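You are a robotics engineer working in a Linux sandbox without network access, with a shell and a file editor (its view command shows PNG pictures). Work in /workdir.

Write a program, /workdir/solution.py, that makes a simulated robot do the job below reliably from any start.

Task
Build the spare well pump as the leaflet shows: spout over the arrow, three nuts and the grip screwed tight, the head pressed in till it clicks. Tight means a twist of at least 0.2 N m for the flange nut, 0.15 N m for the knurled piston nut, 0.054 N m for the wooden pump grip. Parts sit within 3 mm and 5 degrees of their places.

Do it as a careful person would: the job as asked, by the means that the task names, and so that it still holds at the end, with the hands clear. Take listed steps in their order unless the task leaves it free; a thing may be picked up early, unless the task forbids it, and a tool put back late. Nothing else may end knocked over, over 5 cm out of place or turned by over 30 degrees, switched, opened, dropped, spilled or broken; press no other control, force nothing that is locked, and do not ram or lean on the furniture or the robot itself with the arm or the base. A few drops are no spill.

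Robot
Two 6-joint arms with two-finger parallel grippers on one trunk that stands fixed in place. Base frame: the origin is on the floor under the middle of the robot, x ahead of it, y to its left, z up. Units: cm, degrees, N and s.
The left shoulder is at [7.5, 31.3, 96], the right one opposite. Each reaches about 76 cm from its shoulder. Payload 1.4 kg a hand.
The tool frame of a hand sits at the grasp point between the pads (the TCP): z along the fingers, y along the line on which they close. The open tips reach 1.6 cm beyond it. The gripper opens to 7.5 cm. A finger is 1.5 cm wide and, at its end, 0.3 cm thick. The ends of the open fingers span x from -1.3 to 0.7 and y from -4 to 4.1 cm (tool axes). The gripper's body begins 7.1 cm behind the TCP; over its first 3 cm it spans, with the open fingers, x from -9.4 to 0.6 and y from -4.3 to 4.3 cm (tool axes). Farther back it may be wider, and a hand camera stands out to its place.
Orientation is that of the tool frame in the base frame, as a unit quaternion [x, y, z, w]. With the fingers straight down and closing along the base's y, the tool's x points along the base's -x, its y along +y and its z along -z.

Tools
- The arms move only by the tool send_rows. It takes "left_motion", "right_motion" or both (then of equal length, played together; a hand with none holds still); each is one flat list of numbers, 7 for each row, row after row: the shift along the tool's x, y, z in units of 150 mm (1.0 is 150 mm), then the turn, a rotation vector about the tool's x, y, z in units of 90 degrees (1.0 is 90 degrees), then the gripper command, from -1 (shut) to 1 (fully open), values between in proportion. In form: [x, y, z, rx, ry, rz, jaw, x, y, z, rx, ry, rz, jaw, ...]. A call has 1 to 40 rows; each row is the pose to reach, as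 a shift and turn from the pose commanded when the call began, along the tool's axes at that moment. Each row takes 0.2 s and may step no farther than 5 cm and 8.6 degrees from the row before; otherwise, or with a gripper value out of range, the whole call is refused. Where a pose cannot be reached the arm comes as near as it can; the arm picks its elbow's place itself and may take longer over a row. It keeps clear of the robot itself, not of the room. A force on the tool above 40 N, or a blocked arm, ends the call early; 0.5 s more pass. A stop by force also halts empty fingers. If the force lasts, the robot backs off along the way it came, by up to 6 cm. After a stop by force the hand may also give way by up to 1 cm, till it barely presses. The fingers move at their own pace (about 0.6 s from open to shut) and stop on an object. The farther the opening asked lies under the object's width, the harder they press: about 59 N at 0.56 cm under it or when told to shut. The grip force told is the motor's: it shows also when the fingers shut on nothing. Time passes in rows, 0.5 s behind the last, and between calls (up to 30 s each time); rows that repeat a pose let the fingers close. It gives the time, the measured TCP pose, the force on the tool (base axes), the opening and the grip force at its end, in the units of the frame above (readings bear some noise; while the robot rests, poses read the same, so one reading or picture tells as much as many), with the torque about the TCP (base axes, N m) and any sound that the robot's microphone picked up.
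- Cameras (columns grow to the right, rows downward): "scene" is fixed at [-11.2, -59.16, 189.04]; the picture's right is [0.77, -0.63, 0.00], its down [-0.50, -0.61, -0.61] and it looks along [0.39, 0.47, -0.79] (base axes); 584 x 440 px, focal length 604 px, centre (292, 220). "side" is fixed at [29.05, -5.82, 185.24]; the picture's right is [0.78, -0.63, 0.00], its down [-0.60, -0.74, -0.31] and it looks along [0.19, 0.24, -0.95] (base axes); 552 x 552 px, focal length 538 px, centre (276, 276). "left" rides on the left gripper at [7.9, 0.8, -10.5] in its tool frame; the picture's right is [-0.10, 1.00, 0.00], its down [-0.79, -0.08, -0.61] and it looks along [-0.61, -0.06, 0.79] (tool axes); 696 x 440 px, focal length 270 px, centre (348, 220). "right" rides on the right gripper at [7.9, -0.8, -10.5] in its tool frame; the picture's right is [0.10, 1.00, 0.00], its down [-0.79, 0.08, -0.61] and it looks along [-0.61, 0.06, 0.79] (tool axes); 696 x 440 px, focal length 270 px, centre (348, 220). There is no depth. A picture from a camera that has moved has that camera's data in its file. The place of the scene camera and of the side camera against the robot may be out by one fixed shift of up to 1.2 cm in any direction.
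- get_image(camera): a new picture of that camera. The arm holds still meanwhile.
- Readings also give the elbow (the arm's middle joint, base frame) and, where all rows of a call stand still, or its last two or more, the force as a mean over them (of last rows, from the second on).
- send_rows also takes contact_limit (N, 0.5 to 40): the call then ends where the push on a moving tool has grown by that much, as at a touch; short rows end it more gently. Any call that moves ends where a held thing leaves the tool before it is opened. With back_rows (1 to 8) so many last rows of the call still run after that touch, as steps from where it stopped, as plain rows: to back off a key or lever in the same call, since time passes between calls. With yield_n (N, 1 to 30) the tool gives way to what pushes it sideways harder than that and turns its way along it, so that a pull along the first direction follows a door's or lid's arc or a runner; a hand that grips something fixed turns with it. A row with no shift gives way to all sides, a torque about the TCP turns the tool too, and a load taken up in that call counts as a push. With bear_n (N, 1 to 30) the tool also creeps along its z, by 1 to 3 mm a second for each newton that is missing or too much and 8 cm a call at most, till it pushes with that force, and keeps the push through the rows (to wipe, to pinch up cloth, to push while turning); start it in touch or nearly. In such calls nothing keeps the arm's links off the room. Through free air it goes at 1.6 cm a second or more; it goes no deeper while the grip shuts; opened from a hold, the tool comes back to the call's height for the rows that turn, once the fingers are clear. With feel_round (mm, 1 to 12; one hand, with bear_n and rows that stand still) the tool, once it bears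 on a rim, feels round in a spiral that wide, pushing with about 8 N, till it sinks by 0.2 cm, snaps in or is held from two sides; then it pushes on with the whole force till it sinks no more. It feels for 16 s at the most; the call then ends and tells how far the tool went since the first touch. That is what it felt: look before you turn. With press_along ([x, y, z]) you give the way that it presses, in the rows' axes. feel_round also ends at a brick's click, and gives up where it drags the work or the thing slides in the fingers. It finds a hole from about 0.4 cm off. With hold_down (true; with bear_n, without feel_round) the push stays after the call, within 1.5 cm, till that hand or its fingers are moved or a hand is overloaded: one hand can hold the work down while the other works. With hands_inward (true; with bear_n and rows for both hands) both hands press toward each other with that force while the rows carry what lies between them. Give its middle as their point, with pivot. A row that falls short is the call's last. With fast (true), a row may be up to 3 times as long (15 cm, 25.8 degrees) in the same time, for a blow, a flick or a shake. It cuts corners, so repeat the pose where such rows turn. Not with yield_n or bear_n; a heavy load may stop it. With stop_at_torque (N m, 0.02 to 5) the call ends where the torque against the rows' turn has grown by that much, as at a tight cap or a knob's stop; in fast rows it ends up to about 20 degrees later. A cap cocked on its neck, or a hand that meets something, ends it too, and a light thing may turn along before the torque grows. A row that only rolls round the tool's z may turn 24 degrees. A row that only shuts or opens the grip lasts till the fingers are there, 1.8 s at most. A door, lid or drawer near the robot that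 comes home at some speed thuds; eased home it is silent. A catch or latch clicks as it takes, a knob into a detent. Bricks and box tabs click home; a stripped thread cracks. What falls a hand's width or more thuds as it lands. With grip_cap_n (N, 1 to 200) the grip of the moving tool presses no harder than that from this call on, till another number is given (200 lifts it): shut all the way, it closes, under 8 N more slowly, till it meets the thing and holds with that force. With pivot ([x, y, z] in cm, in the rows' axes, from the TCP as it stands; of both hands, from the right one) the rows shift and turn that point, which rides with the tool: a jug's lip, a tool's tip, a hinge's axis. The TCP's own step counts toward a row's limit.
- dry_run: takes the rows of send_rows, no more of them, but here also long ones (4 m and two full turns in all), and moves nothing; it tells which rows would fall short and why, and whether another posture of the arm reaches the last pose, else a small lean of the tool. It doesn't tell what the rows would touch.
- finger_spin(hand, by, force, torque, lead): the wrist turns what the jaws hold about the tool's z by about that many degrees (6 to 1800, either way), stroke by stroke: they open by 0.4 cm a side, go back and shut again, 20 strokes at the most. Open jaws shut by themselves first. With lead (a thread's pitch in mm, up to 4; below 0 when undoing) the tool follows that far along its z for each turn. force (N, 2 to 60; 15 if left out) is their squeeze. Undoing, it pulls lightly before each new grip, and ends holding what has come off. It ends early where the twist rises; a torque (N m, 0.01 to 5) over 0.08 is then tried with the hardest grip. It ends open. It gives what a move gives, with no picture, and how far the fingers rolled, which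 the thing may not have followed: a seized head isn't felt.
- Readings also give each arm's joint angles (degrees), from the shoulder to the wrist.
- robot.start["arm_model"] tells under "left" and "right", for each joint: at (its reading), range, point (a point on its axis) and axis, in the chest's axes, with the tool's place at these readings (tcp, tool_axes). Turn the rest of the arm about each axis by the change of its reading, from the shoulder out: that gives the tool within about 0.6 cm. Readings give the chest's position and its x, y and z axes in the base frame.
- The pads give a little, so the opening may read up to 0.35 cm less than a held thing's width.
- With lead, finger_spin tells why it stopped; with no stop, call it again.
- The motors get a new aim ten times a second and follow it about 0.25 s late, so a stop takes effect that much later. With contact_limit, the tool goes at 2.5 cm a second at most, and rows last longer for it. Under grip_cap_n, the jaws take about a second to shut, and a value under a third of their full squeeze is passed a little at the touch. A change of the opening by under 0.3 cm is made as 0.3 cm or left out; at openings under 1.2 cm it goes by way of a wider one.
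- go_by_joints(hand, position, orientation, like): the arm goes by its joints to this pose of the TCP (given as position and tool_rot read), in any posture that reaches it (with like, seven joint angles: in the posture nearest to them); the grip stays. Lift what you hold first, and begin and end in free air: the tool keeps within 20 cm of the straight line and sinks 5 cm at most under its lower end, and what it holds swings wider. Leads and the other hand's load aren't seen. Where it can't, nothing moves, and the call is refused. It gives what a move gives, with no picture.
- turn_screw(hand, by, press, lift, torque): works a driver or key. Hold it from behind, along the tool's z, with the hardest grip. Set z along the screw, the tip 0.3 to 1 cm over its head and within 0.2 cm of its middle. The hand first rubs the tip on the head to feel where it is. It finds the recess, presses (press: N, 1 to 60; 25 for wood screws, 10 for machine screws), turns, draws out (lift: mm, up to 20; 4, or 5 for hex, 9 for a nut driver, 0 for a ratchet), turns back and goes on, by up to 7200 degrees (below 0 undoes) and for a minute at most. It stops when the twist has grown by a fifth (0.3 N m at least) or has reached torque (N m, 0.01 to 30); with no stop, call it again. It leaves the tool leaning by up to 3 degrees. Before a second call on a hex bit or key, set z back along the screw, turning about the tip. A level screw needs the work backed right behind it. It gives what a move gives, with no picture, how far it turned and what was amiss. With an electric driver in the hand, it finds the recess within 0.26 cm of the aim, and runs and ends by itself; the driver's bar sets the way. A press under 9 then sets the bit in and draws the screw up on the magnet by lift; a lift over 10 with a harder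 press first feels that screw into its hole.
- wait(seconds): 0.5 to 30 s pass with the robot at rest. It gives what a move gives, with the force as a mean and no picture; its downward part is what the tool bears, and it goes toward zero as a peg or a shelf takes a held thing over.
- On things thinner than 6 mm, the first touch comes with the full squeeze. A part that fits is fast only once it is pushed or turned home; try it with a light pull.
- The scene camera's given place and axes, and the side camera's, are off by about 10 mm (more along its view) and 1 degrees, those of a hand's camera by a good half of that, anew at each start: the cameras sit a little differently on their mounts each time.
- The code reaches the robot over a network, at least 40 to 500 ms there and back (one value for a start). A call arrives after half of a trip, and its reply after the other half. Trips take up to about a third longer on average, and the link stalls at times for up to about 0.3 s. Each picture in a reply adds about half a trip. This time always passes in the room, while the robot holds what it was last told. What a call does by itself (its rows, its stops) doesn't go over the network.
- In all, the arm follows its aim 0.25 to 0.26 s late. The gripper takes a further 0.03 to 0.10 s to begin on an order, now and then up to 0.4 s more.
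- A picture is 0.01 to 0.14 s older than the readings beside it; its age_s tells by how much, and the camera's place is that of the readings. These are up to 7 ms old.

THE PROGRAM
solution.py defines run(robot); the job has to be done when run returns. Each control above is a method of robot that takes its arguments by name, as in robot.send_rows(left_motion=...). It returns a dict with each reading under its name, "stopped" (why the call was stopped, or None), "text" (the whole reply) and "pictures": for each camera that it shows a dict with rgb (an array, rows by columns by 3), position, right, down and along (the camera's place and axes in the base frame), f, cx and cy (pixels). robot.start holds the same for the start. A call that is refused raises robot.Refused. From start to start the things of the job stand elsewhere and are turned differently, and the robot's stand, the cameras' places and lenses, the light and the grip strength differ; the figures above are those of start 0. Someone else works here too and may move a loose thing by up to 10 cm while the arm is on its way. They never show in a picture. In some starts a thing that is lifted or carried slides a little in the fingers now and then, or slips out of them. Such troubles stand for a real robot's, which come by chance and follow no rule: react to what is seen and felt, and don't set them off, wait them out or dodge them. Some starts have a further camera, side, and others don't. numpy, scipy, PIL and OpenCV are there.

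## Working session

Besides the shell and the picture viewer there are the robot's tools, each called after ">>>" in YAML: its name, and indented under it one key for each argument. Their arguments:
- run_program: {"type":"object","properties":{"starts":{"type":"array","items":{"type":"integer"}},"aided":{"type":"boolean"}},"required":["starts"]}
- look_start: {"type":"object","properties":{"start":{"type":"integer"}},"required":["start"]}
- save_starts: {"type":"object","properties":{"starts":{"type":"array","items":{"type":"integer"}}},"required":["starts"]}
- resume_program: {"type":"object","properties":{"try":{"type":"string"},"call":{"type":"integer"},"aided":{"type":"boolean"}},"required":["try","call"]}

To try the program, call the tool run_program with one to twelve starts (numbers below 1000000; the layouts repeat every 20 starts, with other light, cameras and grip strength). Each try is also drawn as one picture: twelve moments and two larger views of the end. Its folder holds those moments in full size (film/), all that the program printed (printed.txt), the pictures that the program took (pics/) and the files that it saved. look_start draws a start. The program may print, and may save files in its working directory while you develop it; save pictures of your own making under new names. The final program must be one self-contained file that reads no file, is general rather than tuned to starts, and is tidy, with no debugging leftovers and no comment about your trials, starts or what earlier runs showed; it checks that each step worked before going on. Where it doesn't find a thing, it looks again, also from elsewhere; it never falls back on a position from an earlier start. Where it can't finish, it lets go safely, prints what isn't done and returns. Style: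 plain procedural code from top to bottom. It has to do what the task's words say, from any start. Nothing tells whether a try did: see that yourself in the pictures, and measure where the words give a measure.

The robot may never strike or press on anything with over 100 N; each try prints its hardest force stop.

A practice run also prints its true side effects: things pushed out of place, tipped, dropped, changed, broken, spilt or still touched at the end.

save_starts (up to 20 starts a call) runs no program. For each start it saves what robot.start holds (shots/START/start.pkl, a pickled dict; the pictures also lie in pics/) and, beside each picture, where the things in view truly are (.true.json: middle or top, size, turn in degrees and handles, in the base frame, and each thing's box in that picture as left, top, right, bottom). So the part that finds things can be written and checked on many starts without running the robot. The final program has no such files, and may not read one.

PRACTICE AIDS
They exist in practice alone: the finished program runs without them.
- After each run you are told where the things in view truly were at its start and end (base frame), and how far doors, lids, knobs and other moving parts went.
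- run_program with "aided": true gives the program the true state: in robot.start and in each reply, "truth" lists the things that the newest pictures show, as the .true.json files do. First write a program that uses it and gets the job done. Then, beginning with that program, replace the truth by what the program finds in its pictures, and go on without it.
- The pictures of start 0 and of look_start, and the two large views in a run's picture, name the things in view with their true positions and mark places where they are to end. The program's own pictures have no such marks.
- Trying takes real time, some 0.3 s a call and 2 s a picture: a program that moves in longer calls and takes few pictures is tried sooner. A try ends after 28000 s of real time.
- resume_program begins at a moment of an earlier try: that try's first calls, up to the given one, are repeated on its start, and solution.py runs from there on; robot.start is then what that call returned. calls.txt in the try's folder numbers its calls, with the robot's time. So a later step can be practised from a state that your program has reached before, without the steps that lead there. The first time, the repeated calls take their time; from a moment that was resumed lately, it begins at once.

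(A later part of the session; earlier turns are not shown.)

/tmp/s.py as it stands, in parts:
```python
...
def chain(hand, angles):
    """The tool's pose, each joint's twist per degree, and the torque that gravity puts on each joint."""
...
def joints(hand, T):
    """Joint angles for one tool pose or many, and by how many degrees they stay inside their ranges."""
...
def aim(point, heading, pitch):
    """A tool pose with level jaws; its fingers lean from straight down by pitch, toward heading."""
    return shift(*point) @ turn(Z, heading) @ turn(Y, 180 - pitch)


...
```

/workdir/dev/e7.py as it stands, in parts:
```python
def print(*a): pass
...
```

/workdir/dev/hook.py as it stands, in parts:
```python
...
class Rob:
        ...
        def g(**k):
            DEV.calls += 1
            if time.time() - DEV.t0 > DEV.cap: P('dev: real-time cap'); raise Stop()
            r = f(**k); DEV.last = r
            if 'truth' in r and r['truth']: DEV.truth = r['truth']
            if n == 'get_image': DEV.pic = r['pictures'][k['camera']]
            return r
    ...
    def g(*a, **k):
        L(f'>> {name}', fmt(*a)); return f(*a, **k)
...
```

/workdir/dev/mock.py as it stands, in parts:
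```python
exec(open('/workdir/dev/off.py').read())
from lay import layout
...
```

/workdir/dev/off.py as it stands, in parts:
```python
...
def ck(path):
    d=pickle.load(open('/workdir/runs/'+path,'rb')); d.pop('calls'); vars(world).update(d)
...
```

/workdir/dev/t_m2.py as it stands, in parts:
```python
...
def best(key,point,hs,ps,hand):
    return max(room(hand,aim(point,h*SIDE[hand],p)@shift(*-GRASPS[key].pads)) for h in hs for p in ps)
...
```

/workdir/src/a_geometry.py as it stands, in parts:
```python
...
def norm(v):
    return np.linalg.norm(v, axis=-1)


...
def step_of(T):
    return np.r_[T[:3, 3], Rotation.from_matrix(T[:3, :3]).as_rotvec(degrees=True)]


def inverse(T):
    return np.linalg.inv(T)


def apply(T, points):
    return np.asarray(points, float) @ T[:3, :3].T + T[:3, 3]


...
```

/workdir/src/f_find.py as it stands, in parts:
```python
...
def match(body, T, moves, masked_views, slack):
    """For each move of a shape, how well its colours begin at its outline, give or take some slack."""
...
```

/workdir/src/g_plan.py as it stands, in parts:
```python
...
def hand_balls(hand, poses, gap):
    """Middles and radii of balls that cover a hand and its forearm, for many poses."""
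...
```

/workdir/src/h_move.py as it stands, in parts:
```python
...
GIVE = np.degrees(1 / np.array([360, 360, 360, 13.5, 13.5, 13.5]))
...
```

View /workdir/v/a.png

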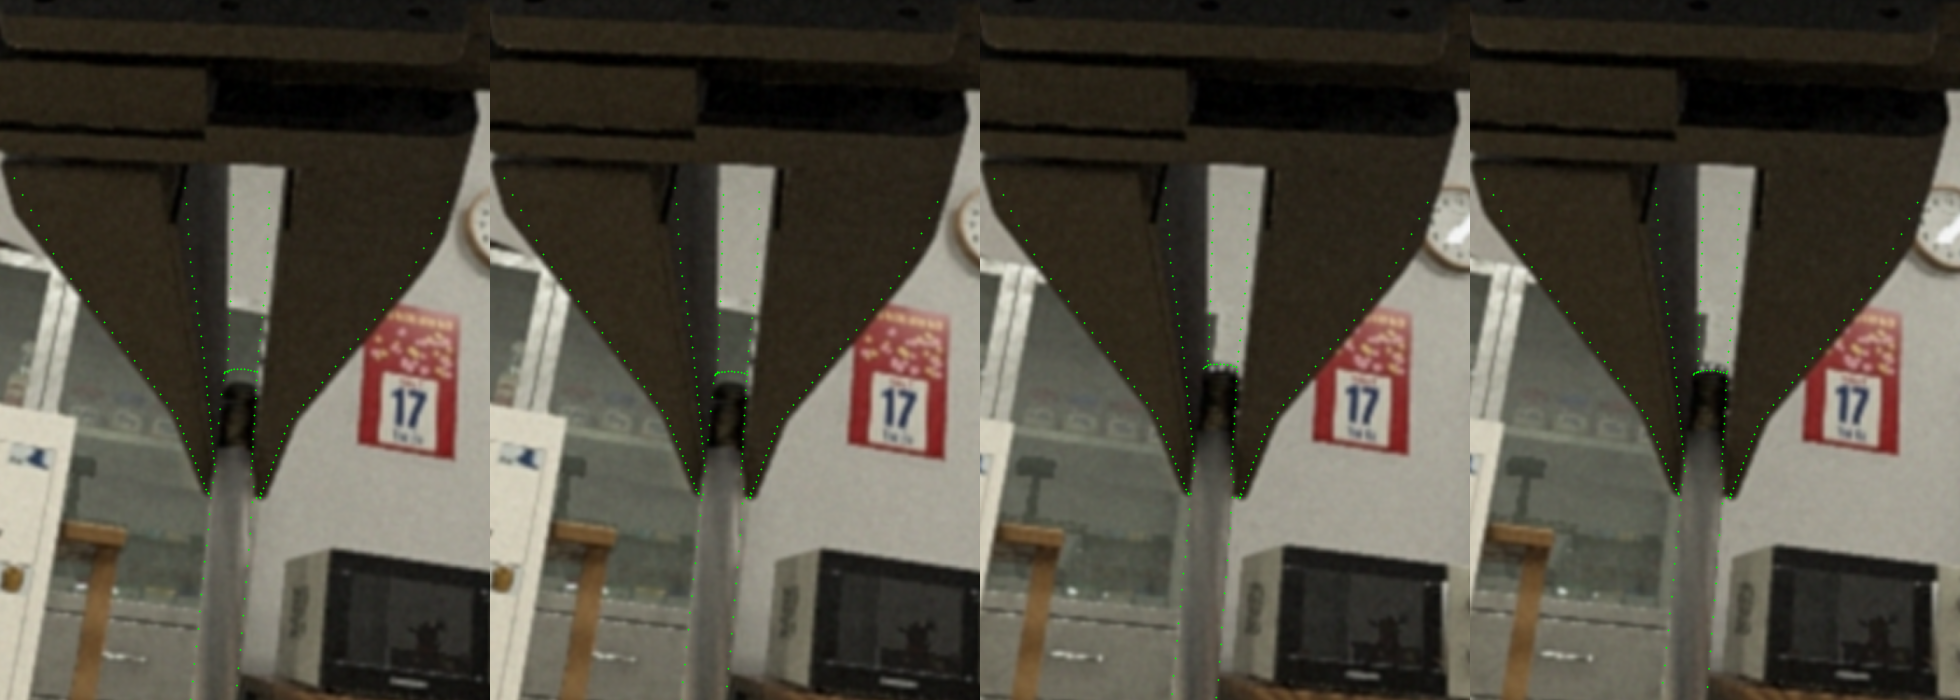

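```bash
cd /workdir; grep -h -E "out of reach|force|Force" runs/05[0-2]*/log.txt runs/04[6-9]*/log.txt | grep -v "^>>" | sed -e 's/  */ /g' -e 's/ lag.* g[0-9.]*\/[0-9.]*//' | cut -c1-330 | head -60
```

```text
#1262 t1848 r n14 (52.33 -5.19 79.74 h28.4 p51.5 r0.2) stopped in row 12 (right hand): the force on the tool passed its limit at 44 N (the readings are from after the stop); the commanded pose is now the measured one 
#81 t131 l n4 (47.52 -4.79 81.89 h-10.0 p39.8 r0.2) ['left hand out of reach, approached as far as the arm can: row 2 (row 2: the arm would meet the other arm; short by 0.7 cm and 0.0 degrees)']
#83 t133 l n1 (47.56 -4.49 81.71 h-9.8 p39.7 r0.7) ['left hand out of reach, approached as far as the arm can: row 1 (row 1: the arm would meet the other arm; short by 1.0 cm and 0.0 degrees)']
#84 t134 r n7 (35.67 -15.85 78.99 h-44.8 p49.6 r0.1) ['right hand out of reach, approached as far as the arm can: row 1 (row 1: the arm would meet the other arm; short by 1.7 cm and 0.0 degrees)']
#85 t136 r n7 (35.67 -15.85 78.98 h-44.9 p49.8 r-0.0) ['right hand out of reach, approached as far as the arm can: row 1 (row 1: the arm would meet the other arm; short by 1.2 cm and 7.0 degrees)']
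#86 t138 r n7 (35.67 -15.86 78.98 h-44.9 p49.8 r-0.0) ['right hand out of reach, approached as far as the arm can: row 1 (row 1: the arm would meet the other arm; short by 1.3 cm and 7.0 degrees)']
#88 t140 l n3 (47.51 -4.40 81.77 h-9.9 p39.5 r0.7) ['left hand out of reach, approached as far as the arm can: row 1 (row 1: the arm would meet the other arm; short by 1.2 cm and 0.0 degrees)']
#91 t144 r n7 (33.35 -13.92 82.56 h-44.8 p49.6 r0.1) ['right hand out of reach, approached as far as the arm can: row 1 (row 1: the arm would meet the other arm; short by 2.6 cm and 0.0 degrees)']
#31 t55 l n22 (35.36 26.35 83.29 h103.1 p24.7 r0.0) ['left hand out of reach, approached as far as the arm can: row 2 (row 2: joint 6 at its end (1 is at the shoulder); short by 0.5 cm and 3.0 degrees)']
#59 t118 l n1 (74.10 51.13 90.10 h0.0 p63.4 r-1.2) ['left hand out of reach, approached as far as the arm can: row 1 (row 1: the arm is stretched; short by 0.9 cm and 1.0 degrees)']
#60 t119 l n1 (74.08 51.11 89.91 h0.0 p63.4 r-1.2) ['left hand out of reach, approached as far as the arm can: row 1 (row 1: the arm is stretched; short by 1.1 cm and 3.0 degrees)']
#61 t120 l n1 (74.08 51.11 89.91 h0.0 p63.4 r-1.2) ['left hand out of reach, approached as far as the arm can: row 1 (row 1: the arm is stretched; short by 1.0 cm and 3.0 degrees)']
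#62 t121 l n1 (74.08 51.11 89.91 h0.0 p63.4 r-1.2) ['left hand out of reach, approached as far as the arm can: row 1 (row 1: the arm is stretched; short by 1.0 cm and 3.0 degrees)']
#63 t122 l n1 (74.08 51.11 89.91 h0.0 p63.4 r-1.2) ['left hand out of reach, approached as far as the arm can: row 1 (row 1: the arm is stretched; short by 1.0 cm and 3.0 degrees)']
#64 t123 l n1 (74.09 51.11 89.91 h0.0 p63.4 r-1.2) ['left hand out of reach, approached as far as the arm can: row 1 (row 1: the arm is stretched; short by 1.0 cm and 3.0 degrees)']
#65 t124 l n1 (74.09 51.11 89.91 h0.0 p63.4 r-1.2) ['left hand out of reach, approached as far as the arm can: row 1 (row 1: the arm is stretched; short by 0.9 cm and 3.0 degrees)']
#66 t125 l n5 (73.78 51.01 88.94 h0.2 p61.8 r-1.6) ['left hand out of reach, approached as far as the arm can: row 2 (row 2: the arm is stretched; short by 0.5 cm and 1.0 degrees)']
#372 t573 l n2 (52.32 3.96 87.67 h-1.2 p90.4 r0.2) {'grip_cap_n': 200} ["left hand out of reach, approached as far as the arm can: row 1 (row 1: the arm can't take that pose from this posture; short by 0.0 cm and 4.0 degrees)"]
#284 t414 l n1 (51.67 3.67 90.74 h-29.7 p95.4 r-5.0) ['left hand out of reach, approached as far as the arm can: row 1 (row 1: joint 4 at its end (1 is at the shoulder); short by 0.1 cm and 3.0 degrees)']
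#285 t415 l n2 (51.71 3.63 90.72 h-29.4 p95.5 r-5.2) ['left hand out of reach, approached as far as the arm can: row 1 (row 1: joint 4 at its end (1 is at the shoulder); short by 0.6 cm and 4.0 degrees)']
#286 t416 l n2 (51.78 3.57 90.72 h-29.3 p95.6 r-5.3) ['left hand out of reach, approached as far as the arm can: row 1 (row 1: joint 4 at its end (1 is at the shoulder); short by 0.5 cm and 4.0 degrees)']
#287 t417 l n2 (51.81 3.57 90.82 h-29.3 p95.7 r-5.3) ['left hand out of reach, approached as far as the arm can: row 1 (row 1: joint 4 at its end (1 is at the shoulder); short by 0.8 cm and 4.0 degrees)']
#288 t418 l n2 (51.88 3.56 90.88 h-28.8 p95.7 r-5.5) ['left hand out of reach, approached as far as the arm can: row 1 (row 1: joint 4 at its end (1 is at the shoulder); short by 0.6 cm and 4.0 degrees)']
#289 t419 l n2 (51.90 3.58 90.90 h-28.7 p95.6 r-5.6) ['left hand out of reach, approached as far as the arm can: row 1 (row 1: joint 4 at its end (1 is at the shoulder); short by 0.5 cm and 4.0 degrees)']
#290 t420 l n2 (52.04 3.59 90.99 h-27.9 p95.7 r-5.8) ['left hand out of reach, approached as far as the arm can: row 1 (row 1: joint 4 at its end (1 is at the shoulder); short by 0.5 cm and 4.0 degrees)']
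#291 t421 l n1 (52.08 3.59 91.02 h-27.8 p95.6 r-5.8) ['left hand out of reach, approached as far as the arm can: row 1 (row 1: joint 4 at its end (1 is at the shoulder); short by 1.1 cm and 8.0 degrees)']
#294 t426 l n2 (52.15 3.63 90.99 h-27.7 p95.3 r-6.0) ['left hand out of reach, approached as far as the arm can: row 1 (row 1: joint 4 at its end (1 is at the shoulder); short by 0.8 cm and 6.0 degrees)']
#295 t427 l n2 (52.16 3.65 91.01 h-27.7 p95.3 r-6.0) ['left hand out of reach, approached as far as the arm can: row 1 (row 1: joint 4 at its end (1 is at the shoulder); short by 0.9 cm and 6.0 degrees)']
#296 t428 l n2 (52.23 3.64 91.02 h-27.3 p95.2 r-6.1) ['left hand out of reach, approached as far as the arm can: row 1 (row 1: joint 4 at its end (1 is at the shoulder); short by 0.9 cm and 6.0 degrees)']
#297 t429 l n2 (52.25 3.61 91.07 h-27.5 p95.2 r-6.0) ['left hand out of reach, approached as far as the arm can: row 1 (row 1: joint 4 at its end (1 is at the shoulder); short by 0.9 cm and 6.0 degrees)']
#298 t430 l n2 (52.27 3.61 91.10 h-27.3 p95.1 r-6.2) ['left hand out of reach, approached as far as the arm can: row 1 (row 1: joint 4 at its end (1 is at the shoulder); short by 0.9 cm and 6.0 degrees)']
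#299 t431 l n2 (52.31 3.64 91.10 h-27.1 p95.0 r-6.2) ['left hand out of reach, approached as far as the arm can: row 1 (row 1: joint 4 at its end (1 is at the shoulder); short by 0.7 cm and 6.0 degrees)']
#300 t432 l n2 (52.31 3.64 91.14 h-26.9 p95.0 r-6.4) ['left hand out of reach, approached as far as the arm can: row 1 (row 1: joint 4 at its end (1 is at the shoulder); short by 0.9 cm and 6.0 degrees)']
#301 t433 l n2 (52.35 3.65 91.19 h-26.7 p94.9 r-6.4) ['left hand out of reach, approached as far as the arm can: row 1 (row 1: joint 4 at its end (1 is at the shoulder); short by 0.9 cm and 6.0 degrees)']
#304 t437 l n6 (52.52 3.69 91.17 h-26.5 p94.9 r-6.5) ['left hand out of reach, approached as far as the arm can: row 2 (row 2: joint 4 at its end (1 is at the shoulder); short by 0.4 cm and 4.0 degrees)']
#307 t441 l n22 (52.58 3.65 91.23 h-26.1 p95.0 r-6.6) ['left hand out of reach, approached as far as the arm can: row 1 (row 1: joint 4 at its end (1 is at the shoulder); short by 0.5 cm and 2.0 degrees)']
#308 t442 l n2 (52.61 3.64 91.26 h-26.1 p95.0 r-6.6) ['left hand out of reach, approached as far as the arm can: row 1 (row 1: joint 4 at its end (1 is at the shoulder); short by 0.3 cm and 5.0 degrees)']
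#311 t447 l n6 (52.69 3.62 91.38 h-25.5 p95.2 r-6.7) ['left hand out of reach, approached as far as the arm can: row 2 (row 2: joint 4 at its end (1 is at the shoulder); short by 0.4 cm and 3.0 degrees)']
#314 t451 l n2 (52.77 3.60 91.46 h-25.4 p95.1 r-6.6) ['left hand out of reach, approached as far as the arm can: row 1 (row 1: joint 4 at its end (1 is at the shoulder); short by 0.5 cm and 5.0 degrees)']
#315 t452 l n2 (52.81 3.60 91.48 h-25.3 p95.1 r-6.6) ['left hand out of reach, approached as far as the arm can: row 1 (row 1: joint 4 at its end (1 is at the shoulder); short by 1.1 cm and 7.0 degrees)']
#316 t453 l n2 (52.80 3.58 91.51 h-25.3 p95.1 r-6.6) ['left hand out of reach, approached as far as the arm can: row 1 (row 1: joint 4 at its end (1 is at the shoulder); short by 1.1 cm and 7.0 degrees)']
#317 t454 l n2 (52.81 3.58 91.59 h-25.3 p95.1 r-6.7) ['left hand out of reach, approached as far as the arm can: row 1 (row 1: joint 4 at its end (1 is at the shoulder); short by 0.9 cm and 7.0 degrees)']
#318 t456 l n2 (52.85 3.51 91.63 h-25.3 p95.2 r-6.4) ['left hand out of reach, approached as far as the arm can: row 1 (row 1: joint 4 at its end (1 is at the shoulder); short by 1.0 cm and 7.0 degrees)']
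#319 t457 l n2 (52.85 3.53 91.70 h-25.2 p95.2 r-6.4) ['left hand out of reach, approached as far as the arm can: row 1 (row 1: joint 4 at its end (1 is at the shoulder); short by 1.0 cm and 7.0 degrees)']
#320 t458 l n2 (52.86 3.53 91.80 h-25.2 p95.2 r-6.4) ['left hand out of reach, approached as far as the arm can: row 1 (row 1: joint 4 at its end (1 is at the shoulder); short by 1.0 cm and 7.0 degrees)']
#321 t459 l n2 (52.93 3.45 91.96 h-24.7 p95.3 r-6.5) ['left hand out of reach, approached as far as the arm can: row 1 (row 1: joint 4 at its end (1 is at the shoulder); short by 0.9 cm and 7.0 degrees)']
#324 t463 l n2 (52.94 3.42 92.02 h-24.7 p95.4 r-6.3) ['left hand out of reach, approached as far as the arm can: row 1 (row 1: joint 4 at its end (1 is at the shoulder); short by 1.0 cm and 8.0 degrees)']
#325 t464 l n2 (52.94 3.39 92.05 h-24.7 p95.4 r-6.3) ['left hand out of reach, approached as far as the arm can: row 1 (row 1: joint 4 at its end (1 is at the shoulder); short by 1.0 cm and 8.0 degrees)']
#326 t465 l n2 (52.98 3.41 92.48 h-24.9 p96.3 r-6.5) ['left hand out of reach, approached as far as the arm can: row 1 (row 1: joint 4 at its end (1 is at the shoulder); short by 1.0 cm and 8.0 degrees)']
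#327 t466 l n2 (52.98 3.38 92.53 h-24.8 p96.3 r-6.5) ['left hand out of reach, approached as far as the arm can: row 1 (row 1: joint 4 at its end (1 is at the shoulder); short by 1.0 cm and 8.0 degrees)']
#328 t467 l n2 (53.08 3.33 92.58 h-24.7 p96.3 r-6.5) ['left hand out of reach, approached as far as the arm can: row 1 (row 1: joint 4 at its end (1 is at the shoulder); short by 1.0 cm and 8.0 degrees)']
#329 t468 l n2 (53.11 3.34 92.74 h-24.8 p96.4 r-6.6) ['left hand out of reach, approached as far as the arm can: row 1 (row 1: joint 4 at its end (1 is at the shoulder); short by 1.1 cm and 8.0 degrees)']
#330 t469 l n2 (53.12 3.32 92.79 h-25.0 p96.6 r-6.5) ['left hand out of reach, approached as far as the arm can: row 1 (row 1: joint 4 at its end (1 is at the shoulder); short by 1.1 cm and 7.0 degrees)']
#331 t470 l n2 (53.13 3.30 92.83 h-25.0 p96.6 r-6.5) ['left hand out of reach, approached as far as the arm can: row 1 (row 1: joint 4 at its end (1 is at the shoulder); short by 1.1 cm and 7.0 degrees)']
#334 t474 l n3 (53.70 4.01 95.07 h-23.0 p101.4 r-7.0) ['left hand out of reach, approached as far as the arm can: row 1 (row 1: joint 4 at its end (1 is at the shoulder); short by 0.7 cm and 5.0 degrees)']
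#335 t476 l n3 (53.69 3.99 95.07 h-22.8 p101.4 r-7.0) ['left hand out of reach, approached as far as the arm can: row 1 (row 1: joint 4 at its end (1 is at the shoulder); short by 1.6 cm and 4.0 degrees)']
#336 t477 l n3 (53.70 4.00 95.07 h-22.8 p101.4 r-6.7) ['left hand out of reach, approached as far as the arm can: row 1 (row 1: joint 4 at its end (1 is at the shoulder); short by 1.6 cm and 4.0 degrees)']
#337 t478 l n3 (53.70 4.00 95.08 h-22.9 p101.3 r-6.8) ['left hand out of reach, approached as far as the arm can: row 1 (row 1: joint 4 at its end (1 is at the shoulder); short by 1.7 cm and 4.0 degrees)']
#338 t479 l n3 (53.78 3.93 95.16 h-23.3 p101.6 r-6.6) ['left hand out of reach, approached as far as the arm can: row 1 (row 1: joint 4 at its end (1 is at the shoulder); short by 1.7 cm and 4.0 degrees)']
#339 t480 l n3 (53.76 3.85 95.09 h-23.2 p101.5 r-6.5) ['left hand out of reach, approached as far as the arm can: row 1 (row 1: joint 4 at its end (1 is at the shoulder); short by 1.8 cm and 4.0 degrees)']
```

```bash
cd /workdir; sed -n '/lay the gasket/,/!!!!/p' runs/052_start6/log.txt | head -48 | sed -e 's/  */ /g' | cut -c1-300
```

```text
>>>> lay the gasket on
>> reach left gasket (41.01 36.30 75.28 h88.6 p24.8 r-0.1)
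>> park right
#208 t357 l n11 (40.71 32.60 79.19 h35.0 p38.1 r-3.6) lag[-0.06 -0.11 0.08] [-0.1 0.2 -0.4] F[1.7, 0.5, -0.5] T[-0.01, -0.02, -0.02] g7.5/0.1 
#209 t359 l n7 (40.78 34.59 78.95 h88.2 p24.9 r0.1) lag[-0.16 -0.02 0.04] [ 0.1 0.2 -0.4] F[-3.5, 0.0, 0.9] T[0.05, 0.0, -0.01] g7.5/0.0 
#210 look l dT[ 0.08 -0.02 -0.07 0.04 0.37 -0.24] boar:478/100 barr:1331/95 gask:887/98 left:246/100 |
>> expect gasket 887/0.98/0.96
#211 t361 l n2 (40.89 35.64 76.74 h88.7 p24.7 r-0.1) lag[-0.06 0. 0.11] [-0.1 -0.1 -0. ] F[-0.3, -0.2, 0.8] T[0.04, 0.02, 0.02] g7.5/0.1 
#212 look l dT[ 0.02 -0. -0.03 0.05 0.11 -0.08] boar:475/100 barr:1120/96 gask:997/98 left:246/100 |
#213 t363 l n1 (40.89 36.21 75.39 h88.8 p24.7 r0.2) lag[-0.08 -0.06 0.12] [-0.1 0.2 0.1] F[-0.3, 0.1, 1.1] T[0.0, 0.0, -0.04] g7.5/0.1 
#214 t364 l n1 (40.92 36.19 75.28 h88.8 p24.7 r0.3) lag[-0.1 -0.1 0.05] [-0.1 0.4 0.1] F[-1.6, -0.5, 0.3] T[0.0, 0.01, 0.01] g7.5/0.1 
#215 t366 l n3 (40.95 36.25 75.27 h88.8 p24.7 r0.2) lag[-0.07 -0.04 0.04] [-0.1 0.3 0.1] F[-0.5, -0.5, -0.2] T[-0.02, 0.04, -0.02] g5.29/3.7 
#216 t367 l n2 (40.76 36.24 78.63 h88.7 p24.8 r0.4) lag[-0.21 -0.04 -0.09] [ 0. 0.2 -0. ] F[1.4, 0.0, -1.6] T[0.05, -0.02, 0.02] g5.29/4.4 
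#217 look l dT[ 0.04 0.01 0.01 -0.02 0.11 -0.01] boar:390/100 barr:1206/92 gask:979/98 left:217/100 | gasket d[-0.03 0. -0. ] off[-10.56 29.87 -2.33] tilt0.8
>> expect gasket 979/0.98/0.99
#218 t373 l n19 (43.50 10.71 85.36 h-60.8 p24.9 r-0.0) lag[-0.11 0.09 0.02] [-0.3 -0.1 0.4] F[-1.6, 1.6, -0.4] T[-0.04, 0.01, 0.03] g5.29/3.8 
#219 t375 l n5 (51.20 7.27 82.90 h-95.8 p24.9 r-0.4) lag[-0.04 0.1 0.02] [ 0. -0.1 0.1] F[-5.4, 2.5, 0.6] T[0.02, 0.0, 0.01] g5.29/3.9 
>> watch right
#220 t378 r n11 (40.02 1.02 96.47 h7.5 p64.8 r0.1) lag[-0. -0.11 -0.04] [0.1 0.1 0.1] F[-1.5, -2.4, -0.5] T[-0.02, 0.07, 0.01] g7.48/0.1 
#221 t380 r n4 (39.14 6.27 90.35 h-3.8 p65.0 r0.0) lag[ 0.64 -2.93 3.04] [-0.4 -0.3 5.7] F[-0.6, -1.9, 0.6] T[0.01, -0.02, 0.02] g7.48/0.1 ['right hand out of reach, approached as far as the arm can: row 3 (row 3: the arm would meet the other arm; short by 1.1 cm and 1.0 degrees)']
#222 t381 r n2 (39.13 6.54 90.24 h-4.1 p65.0 r0.2) lag[ 0.62 -2.66 2.93] [-0.2 -0.3 5.5] F[-0.6, -2.1, -0.6] T[0.03, 0.01, 0.0] g7.48/0.0 ['right hand out of reach, approached as far as the arm can: row 1 (row 1: the arm would meet the other arm; short by 1.9 cm and 3.0 degrees)']
#223 t383 r n2 (39.12 6.54 90.25 h-4.1 p65.0 r0.2) lag[ 0.61 -2.65 2.94] [-0.2 -0.3 5.5] F[0.1, -1.5, 0.1] T[0.02, 0.0, 0.03] g7.48/0.0 ['right hand out of reach, approached as far as the arm can: row 1 (row 1: the arm would meet the other arm; short by 2.0 cm and 3.0 degrees)']
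!!!! Trouble('the right hand finds no free way') ['lay_in', 'bring_in', 'fetch', 'watch', 'travel']
>>>> lay the gasket on
>> reach left gasket (40.87 36.39 75.33 h88.9 p25.0 r-0.2)
>> park right
#254 t442 l n12 (40.65 34.68 79.00 h88.7 p24.7 r-0.1) lag[-0.15 -0.01 0.05] [-0.2 0.1 -0.2] F[-3.3, 0.3, 0.8] T[0.0, 0.0, -0.02] g7.5/0.0 
#255 look l dT[-0.01 -0.06 -0.04 0.06 0.13 -0.4 ] boar:481/100 barr:1363/95 gask:903/99 left:246/100 |
>> expect gasket 903/0.99/0.95
#256 t444 l n2 (40.81 35.70 76.71 h89.1 p24.7 r-0.3) lag[-0.05 0. 0.04] [-0.3 -0.2 0.2] F[-0.6, -0.7, 1.4] T[0.01, -0.03, 0.02] g7.5/0.1 
#257 look l dT[ 0.06 -0.05 -0.03 0.12 0.19 0.13] boar:471/100 barr:1088/88 gask:995/92 left:246/100 |
#258 t446 l n1 (40.80 36.34 75.42 h89.0 p24.6 r-0.1) lag[-0.08 0.01 0.09] [-0.3 0. 0. ] F[-1.4, 0.0, 1.0] T[-0.01, 0.02, 0.03] g7.5/0.1 
#259 t448 l n3 (40.81 36.32 75.37 h89.0 p24.6 r-0.3) lag[-0.07 -0.01 0.05] [-0.3 -0.1 0.1] F[1.9, -0.2, 0.7] T[0.0, 0.05, -0.01] g5.31/3.6 
#260 t449 l n2 (40.68 36.30 78.81 h88.9 p24.8 r0.0) lag[-0.1 -0.02 -0.05] [ 0.1 0.3 -0.1] F[-0.4, 0.0, -2.1] T[-0.02, 0.03, 0.01] g5.31/3.6 
#261 look l dT[ 0.05 0.02 0.01 -0.04 0.14 0.03] boar:393/100 barr:1184/91 gask:978/99 left:221/100 | gasket d[-0.03 0.06 -0.03] off[-10.67 30.01 -2.25] tilt0.5
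>> expect gasket 978/0.99/0.99
#262 t455 l n19 (43.49 10.76 85.54 h-60.8 p24.8 r0.0) lag[-0.13 0.06 0.05] [-0.1 0.1 0.2] F[-2.9, 0.9, -1.1] T[-0.01, -0.04, 0.07] g5.31/3.5 
#263 t457 l n5 (51.28 7.25 83.07 h-95.8 p25.2 r-0.1) lag[-0.05 0. 0.04] [-0.1 -0.1 0. ] F[-5.4, 1.2, 0.1] T[0.0, -0.03, 0.02] g5.31/3.6 
>> watch right
#264 t458 r n1 (30.16 -39.04 101.87 h9.3 p20.4 r-0.6) lag[-0.35 0.17 0.23] [-0.2 -0.5 -0.4] F[-1.8, 0.9, -2.2] T[-0.03, -0.05, 0.01] g7.5/0.1 
#265 t462 r n14 (38.21 6.83 88.01 h-9.4 p62.9 r-0.9) lag[-0.27 -2.16 0.57] [-0.6 2.1 0.6] F[-1.4, -3.0, -0.1] T[0.02, 0.03, 0.03] g7.5/0.1 ['right hand out of reach, approached as far as the arm can: row 14 (row 14: the arm would meet the other arm; short by 2.2 cm and 2.0 degrees)']
#266 t463 r n1 (38.21 6.84 88.02 h-9.4 p62.9 r-0.9) lag[-0.27 -2.14 0.58] [-0.6 2.1 0.6] F[0.2, -2.4, 0.7] T[0.05, 0.02, 0.01] g7.5/0.0 ['right hand out of reach, approached as far as the arm can: row 1 (row 1: the arm would meet the other arm; short by 2.3 cm and 2.0 degrees)']
#267 t465 r n1 (38.21 6.84 88.02 h-9.4 p62.9 r-0.9) lag[-0.27 -2.14 0.58] [-0.6 2.1 0.6] F[0.1, -2.0, 0.3] T[-0.02, 0.0, 0.0] g7.5/0.0 ['right hand out of reach, approached as far as the arm can: row 1 (row 1: the arm would meet the other arm; short by 2.2 cm and 2.0 degrees)']
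!!!! Trouble('the right hand finds no free way') ['lay_in', 'bring_in', 'fetch', 'watch', 'travel']
>>>> lay the gasket on
>> reach left gasket (40.76 36.30 75.27 h88.7 p24.9 r-0.2)
>> park right
#297 t520 l n12 (40.66 34.53 78.89 h88.6 p24.7 r-0.1) lag[-0.03 -0.08 -0.01] [-0.2 0.1 -0.1] F[-2.0, 0.7, 1.8] T[-0.01, 0.0, -0.05] g7.46/0.1 
```

```bash
cd /workdir; grep -l "meet the other" runs/*/log.txt; python - <<'E'
exec(open('/workdir/dev/off.py').read())
ck('052_start6/ck_s0.pkl')
def parts(hand,T,gap):
    m,r=hand_balls(hand,T[None],gap); return m[0],r
def rep2(TL,gl,TR,gr):
    a,ra=parts('left',TL,gl); b,rb=parts('right',TR,gr)
    D=norm(a[:,None]-b[None])-ra[:,None]-rb[None]
    for nm,(i,j) in dict(foreL_handR=(slice(-5,None),slice(0,-5)),handL_foreR=(slice(0,-5),slice(-5,None)),fore_fore=(slice(-5,None),slice(-5,None)),hand_hand=(slice(0,-5),slice(0,-5))).items():
        d=D[i,j]; k=np.unravel_index(d.argmin(),d.shape); print('  ',nm,round(d.min(),1),a[i][k[0]],b[j][k[1]], apply(inverse(TL),a[i][k[0]]), apply(inverse(TR),b[j][k[1]]))
    print(joints('left',TL)[0], joints('right',TR)[0])
TL=aim((51.2,7.27,82.9),-95.8,24.9)
rep2(TL,5.3,aim((39.13,6.54,90.24),-4.1,65),7.5)
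rep2(TL,5.3,aim((38.21,6.84,88.02),-9.4,62.9),7.5)
rep2(aim((47.56,-4.49,81.71),-9.8,39.7),2.5,aim((35.67,-15.85,78.99),-44.8,49.6),3)
E
grep -B8 -m1 "meet the other" runs/04[6-9]*/log.txt runs/05[01]*/log.txt| cut -c1-250
```

```text
runs/019_start1/log.txt
runs/048_start9/log.txt
runs/049_start13/log.txt
runs/051_start13/log.txt
runs/052_start6/log.txt
   foreL_handR 2.9 [ 39.13  15.63 109.13] [ 35.35  12.98 102.47] [ -4.61 -12.85 -26.78] [-9.3   6.15 -9.  ]
   handL_foreR 19.5 [ 51.13   6.55 101.54] [ 23.67   3.2  106.84] [ -8.5   0.  -16.6] [ -8.63  -4.44 -20.77]
   fore_fore 9.1 [ 33.42  18.11 110.12] [ 23.67   3.2  106.84] [ -3.31 -18.79 -28.47] [ -8.63  -4.44 -20.77]
   hand_hand 5.1 [46.2   8.04 89.39] [40.92 10.33 89.69] [-2.5  -5.05 -6.  ] [-0.14  3.91  1.6 ]
[-23.45  55.11  57.64  59.25 -23.65 -70.67] [ 61.98  30.45 101.51   7.03 -55.94 -43.61]
   foreL_handR 4.5 [ 39.13  15.63 109.13] [ 35.49  13.52 100.4 ] [ -4.61 -12.85 -26.78] [-9.3   6.15 -9.  ]
   handL_foreR 18.9 [ 51.13   6.55 101.54] [ 23.91   5.61 105.91] [ -8.5   0.  -16.6] [ -9.59  -3.55 -20.53]
   fore_fore 7.3 [ 33.42  18.11 110.12] [ 23.91   5.61 105.91] [ -3.31 -18.79 -28.47] [ -9.59  -3.55 -20.53]
   hand_hand 5.5 [46.51 11.11 87.96] [40.33 10.45 87.63] [ 0.9  -5.05 -6.  ] [-0.34  3.91  1.51]
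[-23.45  55.11  57.64  59.25 -23.65 -70.67] [ 63.3   35.74  95.19  18.9  -58.2  -55.63]
   foreL_handR 5.7 [ 37.42  -0.35 103.42] [ 30.61 -10.82  96.22] [ -5.63   2.35 -23.54] [ -8.5  -0.  -16.6]
   handL_foreR 5.7 [40.45 -3.26 97.29] [ 28.45  -9.18 100.51] [ -4.4  -0.  -16.6] [-10.02  -0.36 -21.43]
   fore_fore 3.9 [ 37.42  -0.35 103.42] [ 28.45  -9.18 100.51] [ -5.63   2.35 -23.54] [-10.02  -0.36 -21.43]
   hand_hand 4.3 [34.2  -1.37 84.9 ] [33.14 -7.84 84.14] [  8.5   0.8 -11.2] [ 0.9  3.9 -9. ]
[-44.01  45.9   83.6   16.03  21.05  27.61] [ 42.85  27.08 125.53  24.63 -49.54 -86.38]
runs/048_start9/log.txt-#105 t137 l n1 (52.29 2.80 79.66 h-89.9 p17.8 r1.3) lag[-0.96  2.47 -0.85] [6.5 2.5 1.4] F[-1.1, 6.8, -1.6] T[0.06, -0.01, -0.01] g5.89/30.4   
runs/048_start9/log.txt-#106 t138 l n1 (52.30 2.82 79.72 h-89.9 p17.8 r1.3) lag[-0.92  2.45 -0.89] [6.5 2.3 1.3] F[-2.6, 7.3, -1.7] T[0.04, -0.04, 0.07] g5.89/30.1   
runs/048_start9/log.txt-#107 t138 l n1 (52.30 2.82 79.76 h-89.7 p17.9 r1.4) lag[-0.88  2.43 -0.9 ] [6.4 2.1 1.3] F[1.3, 5.7, -1.2] T[0.08, 0.0, -0.06] g5.89/30.4   
runs/048_start9/log.txt-#108 t139 l n1 (52.30 2.82 79.77 h-89.7 p17.9 r1.4) lag[-0.84  2.42 -0.91] [6.4 1.9 1.3] F[1.9, 3.8, -1.0] T[0.07, 0.01, -0.03] g5.89/30.5   
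runs/048_start9/log.txt-#109 t140 l n1 (52.31 2.82 79.81 h-89.8 p17.7 r1.0) lag[-0.79  2.43 -0.87] [6.6 2.  1.3] F[-3.1, 7.4, -2.7] T[0.03, -0.02, -0.04] g5.89/30.1   
runs/048_start9/log.txt-#110 t141 l n1 (52.28 2.80 79.82 h-89.6 p17.9 r1.2) lag[-0.77  2.42 -0.83] [6.4 2.  1.4] F[2.9, 5.8, -1.7] T[0.04, 0.01, -0.04] g5.89/30.9   
runs/048_start9/log.txt-#111 look r dT[ 0.  0. -0.  0. -0.  0.] boar:417/100 barr:672/98 foot:1359/71 righ:254/92 gask:458/34/t74! | gasket d[-0. -0. -0.] off[0.03 1.02 0.11] tilt2.4
runs/048_start9/log.txt-#112 look l dT[ 0.13 -0.05  0.02  0.17  0.21  0.03] boar:487/100 gask:1021/56 head:171/93 foot:761/84 nut1:164/100 nut2:189/85 knur:115/88 left:288/100 | gasket d[-0.05  0.1  -0.06] off[-0.02  1.12  0.06] tilt0.8
runs/048_start9/log.txt:#113 t146 l n8 (52.19 2.85 79.52 h-89.8 p16.8 r1.1) lag[-0.83  2.49  0.03] [5.7 2.  1.4] F[-3.0, 9.0, 1.9] T[0.01, 0.02, -0.07] g5.89/31.3   ['left hand out of reach, approached as far as the arm can: row 8 (row 8: the arm wou
--
runs/049_start13/log.txt-#130 t209 l n1 (57.94 1.98 78.79 h-12.7 p39.4 r0.6) lag[ 0.07 -0.01 -0.07] [ 0.2 -0.  -0. ] F[4.1, -2.9, -1.2] T[0.07, 0.04, -0.03] g2.52/0.0   
runs/049_start13/log.txt-#131 t210 l n1 (57.84 2.14 78.65 h-12.7 p39.2 r0.6) lag[-0.07  0.13 -0.28] [ 0.4  0.3 -0.1] F[2.5, -2.2, -0.6] T[0.03, 0.01, -0.01] g2.52/0.0   
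runs/049_start13/log.txt-#132 t211 l n1 (58.04 2.07 78.93 h-12.6 p39.6 r0.3) lag[-0.07  0.16 -0.26] [ 0.4  0.3 -0.2] F[-3.6, 2.6, 0.4] T[-0.06, -0.05, -0.02] g2.52/0.0   
runs/049_start13/log.txt-#133 t212 l n3 (58.16 1.99 79.18 h-12.2 p39.8 r0.2) lag[ 0.05  0.09 -0.01] [0.2 0.1 0.2] F[0.8, -0.5, 1.2] T[-0.04, -0.03, 0.01] g0.72/53.7 {'grip_cap_n': 200}  
runs/049_start13/log.txt-#134 t214 l n7 (57.80 1.40 79.10 h-13.1 p39.1 r-1.0) lag[2.72 1.36 1.16] [ 2.8 -6.6  2.7] F[7.3, 3.2, 2.6] T[0.07, -0.15, -0.01] g0.72/53.5   
runs/049_start13/log.txt-#135 t219 l n20 (49.31 -4.76 79.36 h-11.0 p40.8 r-0.3) lag[3.25 2.17 1.04] [ 3.8 -7.4  5. ] F[12.1, 6.7, -0.5] T[-0.27, -0.07, -0.03] g0.72/54.1   
runs/049_start13/log.txt-#136 t221 l n7 (49.57 -4.38 79.40 h-10.4 p41.0 r0.6) lag[0.82 0.48 0.24] [ 0.1 -1.3  1.8] F[2.6, 3.1, 0.0] T[-0.48, -0.01, 0.06] g0.72/54.5   
runs/049_start13/log.txt-#137 t222 l n2 (48.87 -4.76 79.24 h-11.8 p39.9 r0.4) lag[0.13 0.09 0.07] [ 0.2 -0.1  0.3] F[1.4, -1.0, -1.8] T[-0.01, -0.01, 0.05] g2.52/0.0   
runs/049_start13/log.txt:#138 t224 l n4 (47.59 -4.52 81.78 h-12.2 p39.8 r0.4) lag[ 1.89 -0.33 -4.49] [ 0.4  0.3 -0.4] F[3.4, -3.4, -1.3] T[-0.02, 0.03, 0.0] g2.52/0.1   ['left hand out of reach, approached as far as the arm can: row 2 (row 2: the arm
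--
runs/051_start13/log.txt-#73 t117 l n2 (57.11 2.40 80.25 h-10.0 p39.6 r0.3) lag[-0.02  0.16  0.09] [-0.1 -0.1  0.2] F[-5.2, 3.1, 0.3] T[-0.01, -0.03, 0.01] g2.52/0.1   
runs/051_start13/log.txt-#74 look l dT[-0.02 -0.13 -0.06  0.29  0.02  0.22] boar:537/93 foot:1410/89 knur:178/99 pist:639/82 left:283/100 |
runs/051_start13/log.txt-#75 t118 l n1 (58.07 2.19 79.11 h-10.3 p39.7 r0.2) lag[0.01 0.08 0.1 ] [-0.2 -0.1 -0. ] F[-5.3, 3.0, 0.5] T[0.0, 0.02, 0.01] g2.52/0.2   
runs/051_start13/log.txt-#76 t120 l n3 (58.07 2.20 79.15 h-10.1 p39.8 r0.3) lag[0.01 0.09 0.14] [-0.1 -0.2  0.1] F[-0.4, 0.7, 1.8] T[-0.1, 0.0, -0.02] g0.72/54.6 {'grip_cap_n': 200}  
runs/051_start13/log.txt-#77 t122 l n7 (57.70 1.55 79.09 h-11.3 p39.3 r-1.1) lag[2.64 1.37 1.21] [ 2.7 -6.6  2.9] F[5.7, 2.9, 1.4] T[0.27, -0.24, 0.04] g0.72/54.0   
runs/051_start13/log.txt-#78 t127 l n21 (48.86 -5.12 79.28 h-9.9 p40.2 r-0.9) lag[2.97 2.08 0.99] [ 3.3 -6.5  4.4] F[11.2, 5.8, 1.1] T[-0.2, 0.03, 0.02] g0.72/53.9   
runs/051_start13/log.txt-#79 t129 l n7 (49.12 -4.71 79.33 h-8.5 p40.7 r-0.1) lag[0.61 0.34 0.19] [-0.6 -0.8  1.6] F[1.1, 5.1, -0.9] T[-0.57, -0.04, -0.02] g0.72/54.1   
runs/051_start13/log.txt-#80 t130 l n2 (48.76 -4.95 79.27 h-9.6 p40.1 r0.1) lag[0.25 0.1  0.13] [-0.3 -0.3  0.5] F[0.9, -0.6, 0.1] T[0.01, -0.02, 0.05] g2.52/0.2   
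runs/051_start13/log.txt:#81 t131 l n4 (47.52 -4.79 81.89 h-10.0 p39.8 r0.2) lag[ 1.98 -0.4  -4.16] [ 0.2  0.2 -0.4] F[1.5, -1.7, -0.8] T[-0.03, 0.02, -0.01] g2.52/0.2   ['left hand out of reach, approached as far as the arm can: row 2 (row 2: the ar
```

```bash
cd /workdir; cat > dev/t_arms.py <<'E'
exec(open('/workdir/dev/off.py').read())
import re
ck('052_start6/ck_s0.pkl')
def parts(hand,T,gap):
    m,r=hand_balls(hand,T[None],gap); return m[0],r
def d4(TL,gl,TR,gr):
    a,ra=parts('left',TL,gl); b,rb=parts('right',TR,gr)
    D=norm(a[:,None]-b[None])-ra[:,None]-rb[None]
    return np.array([D[-5:,:-5].min(),D[:-5,-5:].min(),D[-5:,-5:].min(),D[:-5,:-5].min()])
for run in sys.argv[1:]:
    cur={}; best={}; step=''
    for l in open(f'/workdir/runs/{run}/log.txt'):
        if l.startswith('>>>>'): step=l[5:].strip()
        m=re.match(r'#(\d+) t\d+ ([lr]) n\d+ \(([-\d.]+) ([-\d.]+) ([-\d.]+) h([-\d.]+) p([-\d.]+) r([-\d.]+)\).* g([\d.]+)/',l)
        if not m: continue
        v=list(map(float,m.groups()[2:])); cur[m[2]]=(aim(v[:3],v[3],v[4]),v[6])
        if len(cur)==2:
            d=d4(*cur['l'],*cur['r'])
            if 'meet the other' in l: print('   STOP',m[1],d)
            else: best[step]=np.minimum(best.get(step,99),d)
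    print(run)
    for k,v in best.items():
        if v.min()<8: print('  ',k,v)
E
python dev/t_arms.py 051_start1 051_start9 051_start15 051_start13 048_start9 049_start13 052_start0 052_start19 | awk '!/STOP/ || c++<14'
```

```text
051_start1
   lay the gasket on [ 3.76 20.14 13.32  4.6 ]
   put the poppet in [ 4.62 18.16 17.85  4.05]
   set the barrel on [ 6.9  19.97 18.71  6.5 ]
   put the first flange nut on [ 6.19 23.32 19.89  7.04]
   put the second flange nut on [15.17  7.32 21.64  7.58]
   tighten the flange nuts [16.96 14.29 18.55  5.13]
   put the piston in [19.83  9.94 21.7   3.96]
   put the seal on [23.29  8.46 22.99  5.36]
   put the knurled nut on [4.77 9.89 9.08 2.8 ]
   tighten the knurled nut [16.17  8.13 20.41  0.1 ]
   press the head in [21.13  8.5  22.45  4.01]
   screw the grip on [14.19  4.04 17.33  0.35]
051_start9
   lay the gasket on [ 3.   19.39 11.92  4.53]
   put the poppet in [ 4.52 17.59 18.15  4.47]
   set the barrel on [11.1  21.14 23.06  6.34]
   put the first flange nut on [ 6.55 22.11 20.48  7.43]
   put the second flange nut on [21.06  7.21 21.71  7.21]
   tighten the flange nuts [17.09 16.48 19.93  5.48]
   put the piston in [10.72 20.25 23.06  3.88]
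   put the seal on [18.1   5.21 18.11  2.69]
   put the knurled nut on [ 3.84 18.16 17.45  3.83]
   tighten the knurled nut [15.77 10.24 21.93  0.11]
   press the head in [20.42 10.79 23.26  4.55]
   screw the grip on [14.34  3.95 16.96  0.66]
051_start15
   lay the gasket on [ 3.   19.48 10.67  4.16]
   put the poppet in [ 4.41 18.26 17.82  4.18]
   set the barrel on [ 7.94 10.78 17.01  2.13]
   put the first flange nut on [ 6.26 19.52 19.5   7.69]
   put the second flange nut on [ 4.65  8.43 18.4   5.91]
   tighten the flange nuts [14.88 11.46 15.47  4.14]
   put the piston in [18.7  11.69 22.75  3.48]
   put the seal on [18.46  5.37 18.49  2.77]
   put the knurled nut on [15.89 23.24 27.92  5.15]
   STOP 81 [5.99 4.86 3.65 3.18]
   STOP 83 [6.08 5.04 3.79 3.37]
   STOP 84 [5.72 5.66 3.92 3.74]
   STOP 85 [5.71 5.63 3.89 3.73]
   STOP 86 [5.72 5.63 3.89 3.74]
   STOP 88 [5.83 5.66 3.98 3.4 ]
   STOP 91 [4.4  7.57 3.45 2.81]
051_start13
   bring the foot within reach [4.55 5.71 3.38 2.28]
   lay the gasket on [ 3.55 19.35 12.21  4.73]
   put the poppet in [ 8.53  5.11 13.61  4.36]
   set the barrel on [13.3  20.67 24.42  6.45]
   put the first flange nut on [ 7.33 24.36 21.31  7.59]
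   put the second flange nut on [22.51  7.58 21.23  7.67]
   tighten the flange nuts [17.34 16.38 20.67  5.88]
   put the piston in [18.18 12.35 24.02  4.49]
   STOP 113 [ 1.35 20.75 10.04  5.38]
   STOP 116 [ 1.21 20.81 10.04  5.46]
   STOP 119 [ 1.14 20.82 10.02  5.46]
   STOP 120 [ 1.14 20.82 10.02  5.46]
   STOP 121 [ 1.14 20.82 10.02  5.46]
   STOP 122 [ 1.13 20.82 10.02  5.46]
   STOP 123 [ 1.12 20.82 10.02  5.46]
048_start9
   lay the gasket on [ 1.6  16.83 10.14  5.04]
049_start13
   bring the foot within reach [5.13 6.37 3.61 3.  ]
   lay the gasket on [ 3.78 19.55 12.11  4.91]
052_start0
   lay the gasket on [ 2.32 15.92  5.68  0.57]
   put the poppet in [ 5.07 18.9  18.36  4.4 ]
   set the barrel on [13.52 12.9  19.38  0.96]
052_start19
   lay the gasket on [ 4.28 19.88 11.99  4.17]
   put the poppet in [12.26  4.95 17.88  4.18]
   set the barrel on [12.95 15.91 18.41  5.1 ]
```

```bash
cd /workdir; cat > dev/t_w.py <<'E'
exec(open('/workdir/dev/off.py').read())
import re, collections
ck('052_start6/ck_s0.pkl')
def sag(hand,T,force):
    q=joints(hand,T)[0]; ideal,axes,_=chain(hand,q)
    tq=np.degrees(axes.T@np.r_[force,np.cross(T[:3,3],force)])/100
    B=chain(hand,q+tq*GIVE)[0]@inverse(ideal)@T
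    return np.r_[B[:3,3]-T[:3,3], step_of(B@inverse(T))[3:]]
res=collections.defaultdict(list)
for f in sorted(glob.glob('/workdir/runs/0[45]*/log.txt')):
    L=open(f).read().split('\n'); key=None
    for i,l in enumerate(L):
        m=re.match(r'>> reach (\w+) (\w+)',l)
        if m: key=m[2]; n=0
        if key and 'grip_cap_n' in l and i+2<len(L) and ' look ' in L[i+2]:
            def lag(l):
                m=re.match(r'#(\d+) t\d+ ([lr]) n\d+ \(([-\d.]+) ([-\d.]+) ([-\d.]+) h([-\d.]+) p([-\d.]+) r([-\d.]+)\) lag\[(.*?)\] \[(.*?)\]',l)
                v=list(map(float,m.groups()[2:8])); return {'l':'left','r':'right'}[m[2]],aim(v[:3],v[3],v[4]),np.array((m[9]+' '+m[10]).split(),float)
            try: h,T,a=lag(L[i+1]); b=lag(L[i-1])[2]
            except Exception as e: key=None; continue
            s=sag(h,T,-Z); w=np.array([1,1,1,.3,.3,.3]); d=(a-b)
            k=(d*w)@(s*w)/((s*w)@(s*w)); res[key].append((k,norm((d-k*s)[:3]))); key=None
for k,v in res.items(): v=np.array(v); print(k,len(v),'W',np.median(v[:,0]).round(2),v[:,0].std().round(2),'res',np.median(v[:,1]).round(2), np.sort(v[:,0]).round(1)[:30])
E
python dev/t_w.py
```

```text
piston 15 W 2.33 0.61 res 0.18 [0.6 0.7 1.6 2.  2.  2.3 2.3 2.3 2.4 2.4 2.4 2.4 2.5 2.5 2.6]
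knurl 5 W 1.25 0.28 res 0.13 [0.9 1.  1.2 1.3 1.7]
nut1 20 W 0.45 0.23 res 0.12 [-0.1  0.   0.1  0.3  0.3  0.4  0.4  0.4  0.4  0.4  0.5  0.5  0.5  0.6  0.6  0.6  0.7  0.7  0.7  0.8]
nut2 24 W 0.51 0.24 res 0.12 [-0.   0.   0.1  0.3  0.3  0.3  0.3  0.3  0.3  0.4  0.4  0.5  0.5  0.5  0.6  0.6  0.6  0.6  0.6  0.7  0.7  0.8  0.8  0.9]
poppet 10 W 1.23 0.52 res 0.13 [0.6 1.  1.1 1.2 1.2 1.2 1.3 1.3 2.2 2.4]
seal 7 W 0.51 0.47 res 0.14 [-0.5  0.   0.2  0.5  0.6  0.8  1. ]
gasket 6 W 2.21 2.42 res 0.59 [-2.6  1.4  2.2  2.2  4.2  5. ]
barrel 9 W 4.34 0.46 res 0.19 [3.2 3.8 3.9 4.  4.3 4.4 4.5 4.7 4.8]
disc 2 W 0.02 0.03 res 0.23 [-0.   0.1]
head 2 W 1.04 0.16 res 0.17 [0.9 1.2]
grip 2 W 0.15 0.22 res 0.18 [-0.1  0.4]
shank 1 W 5.12 0.0 res 0.15 [5.1]
```

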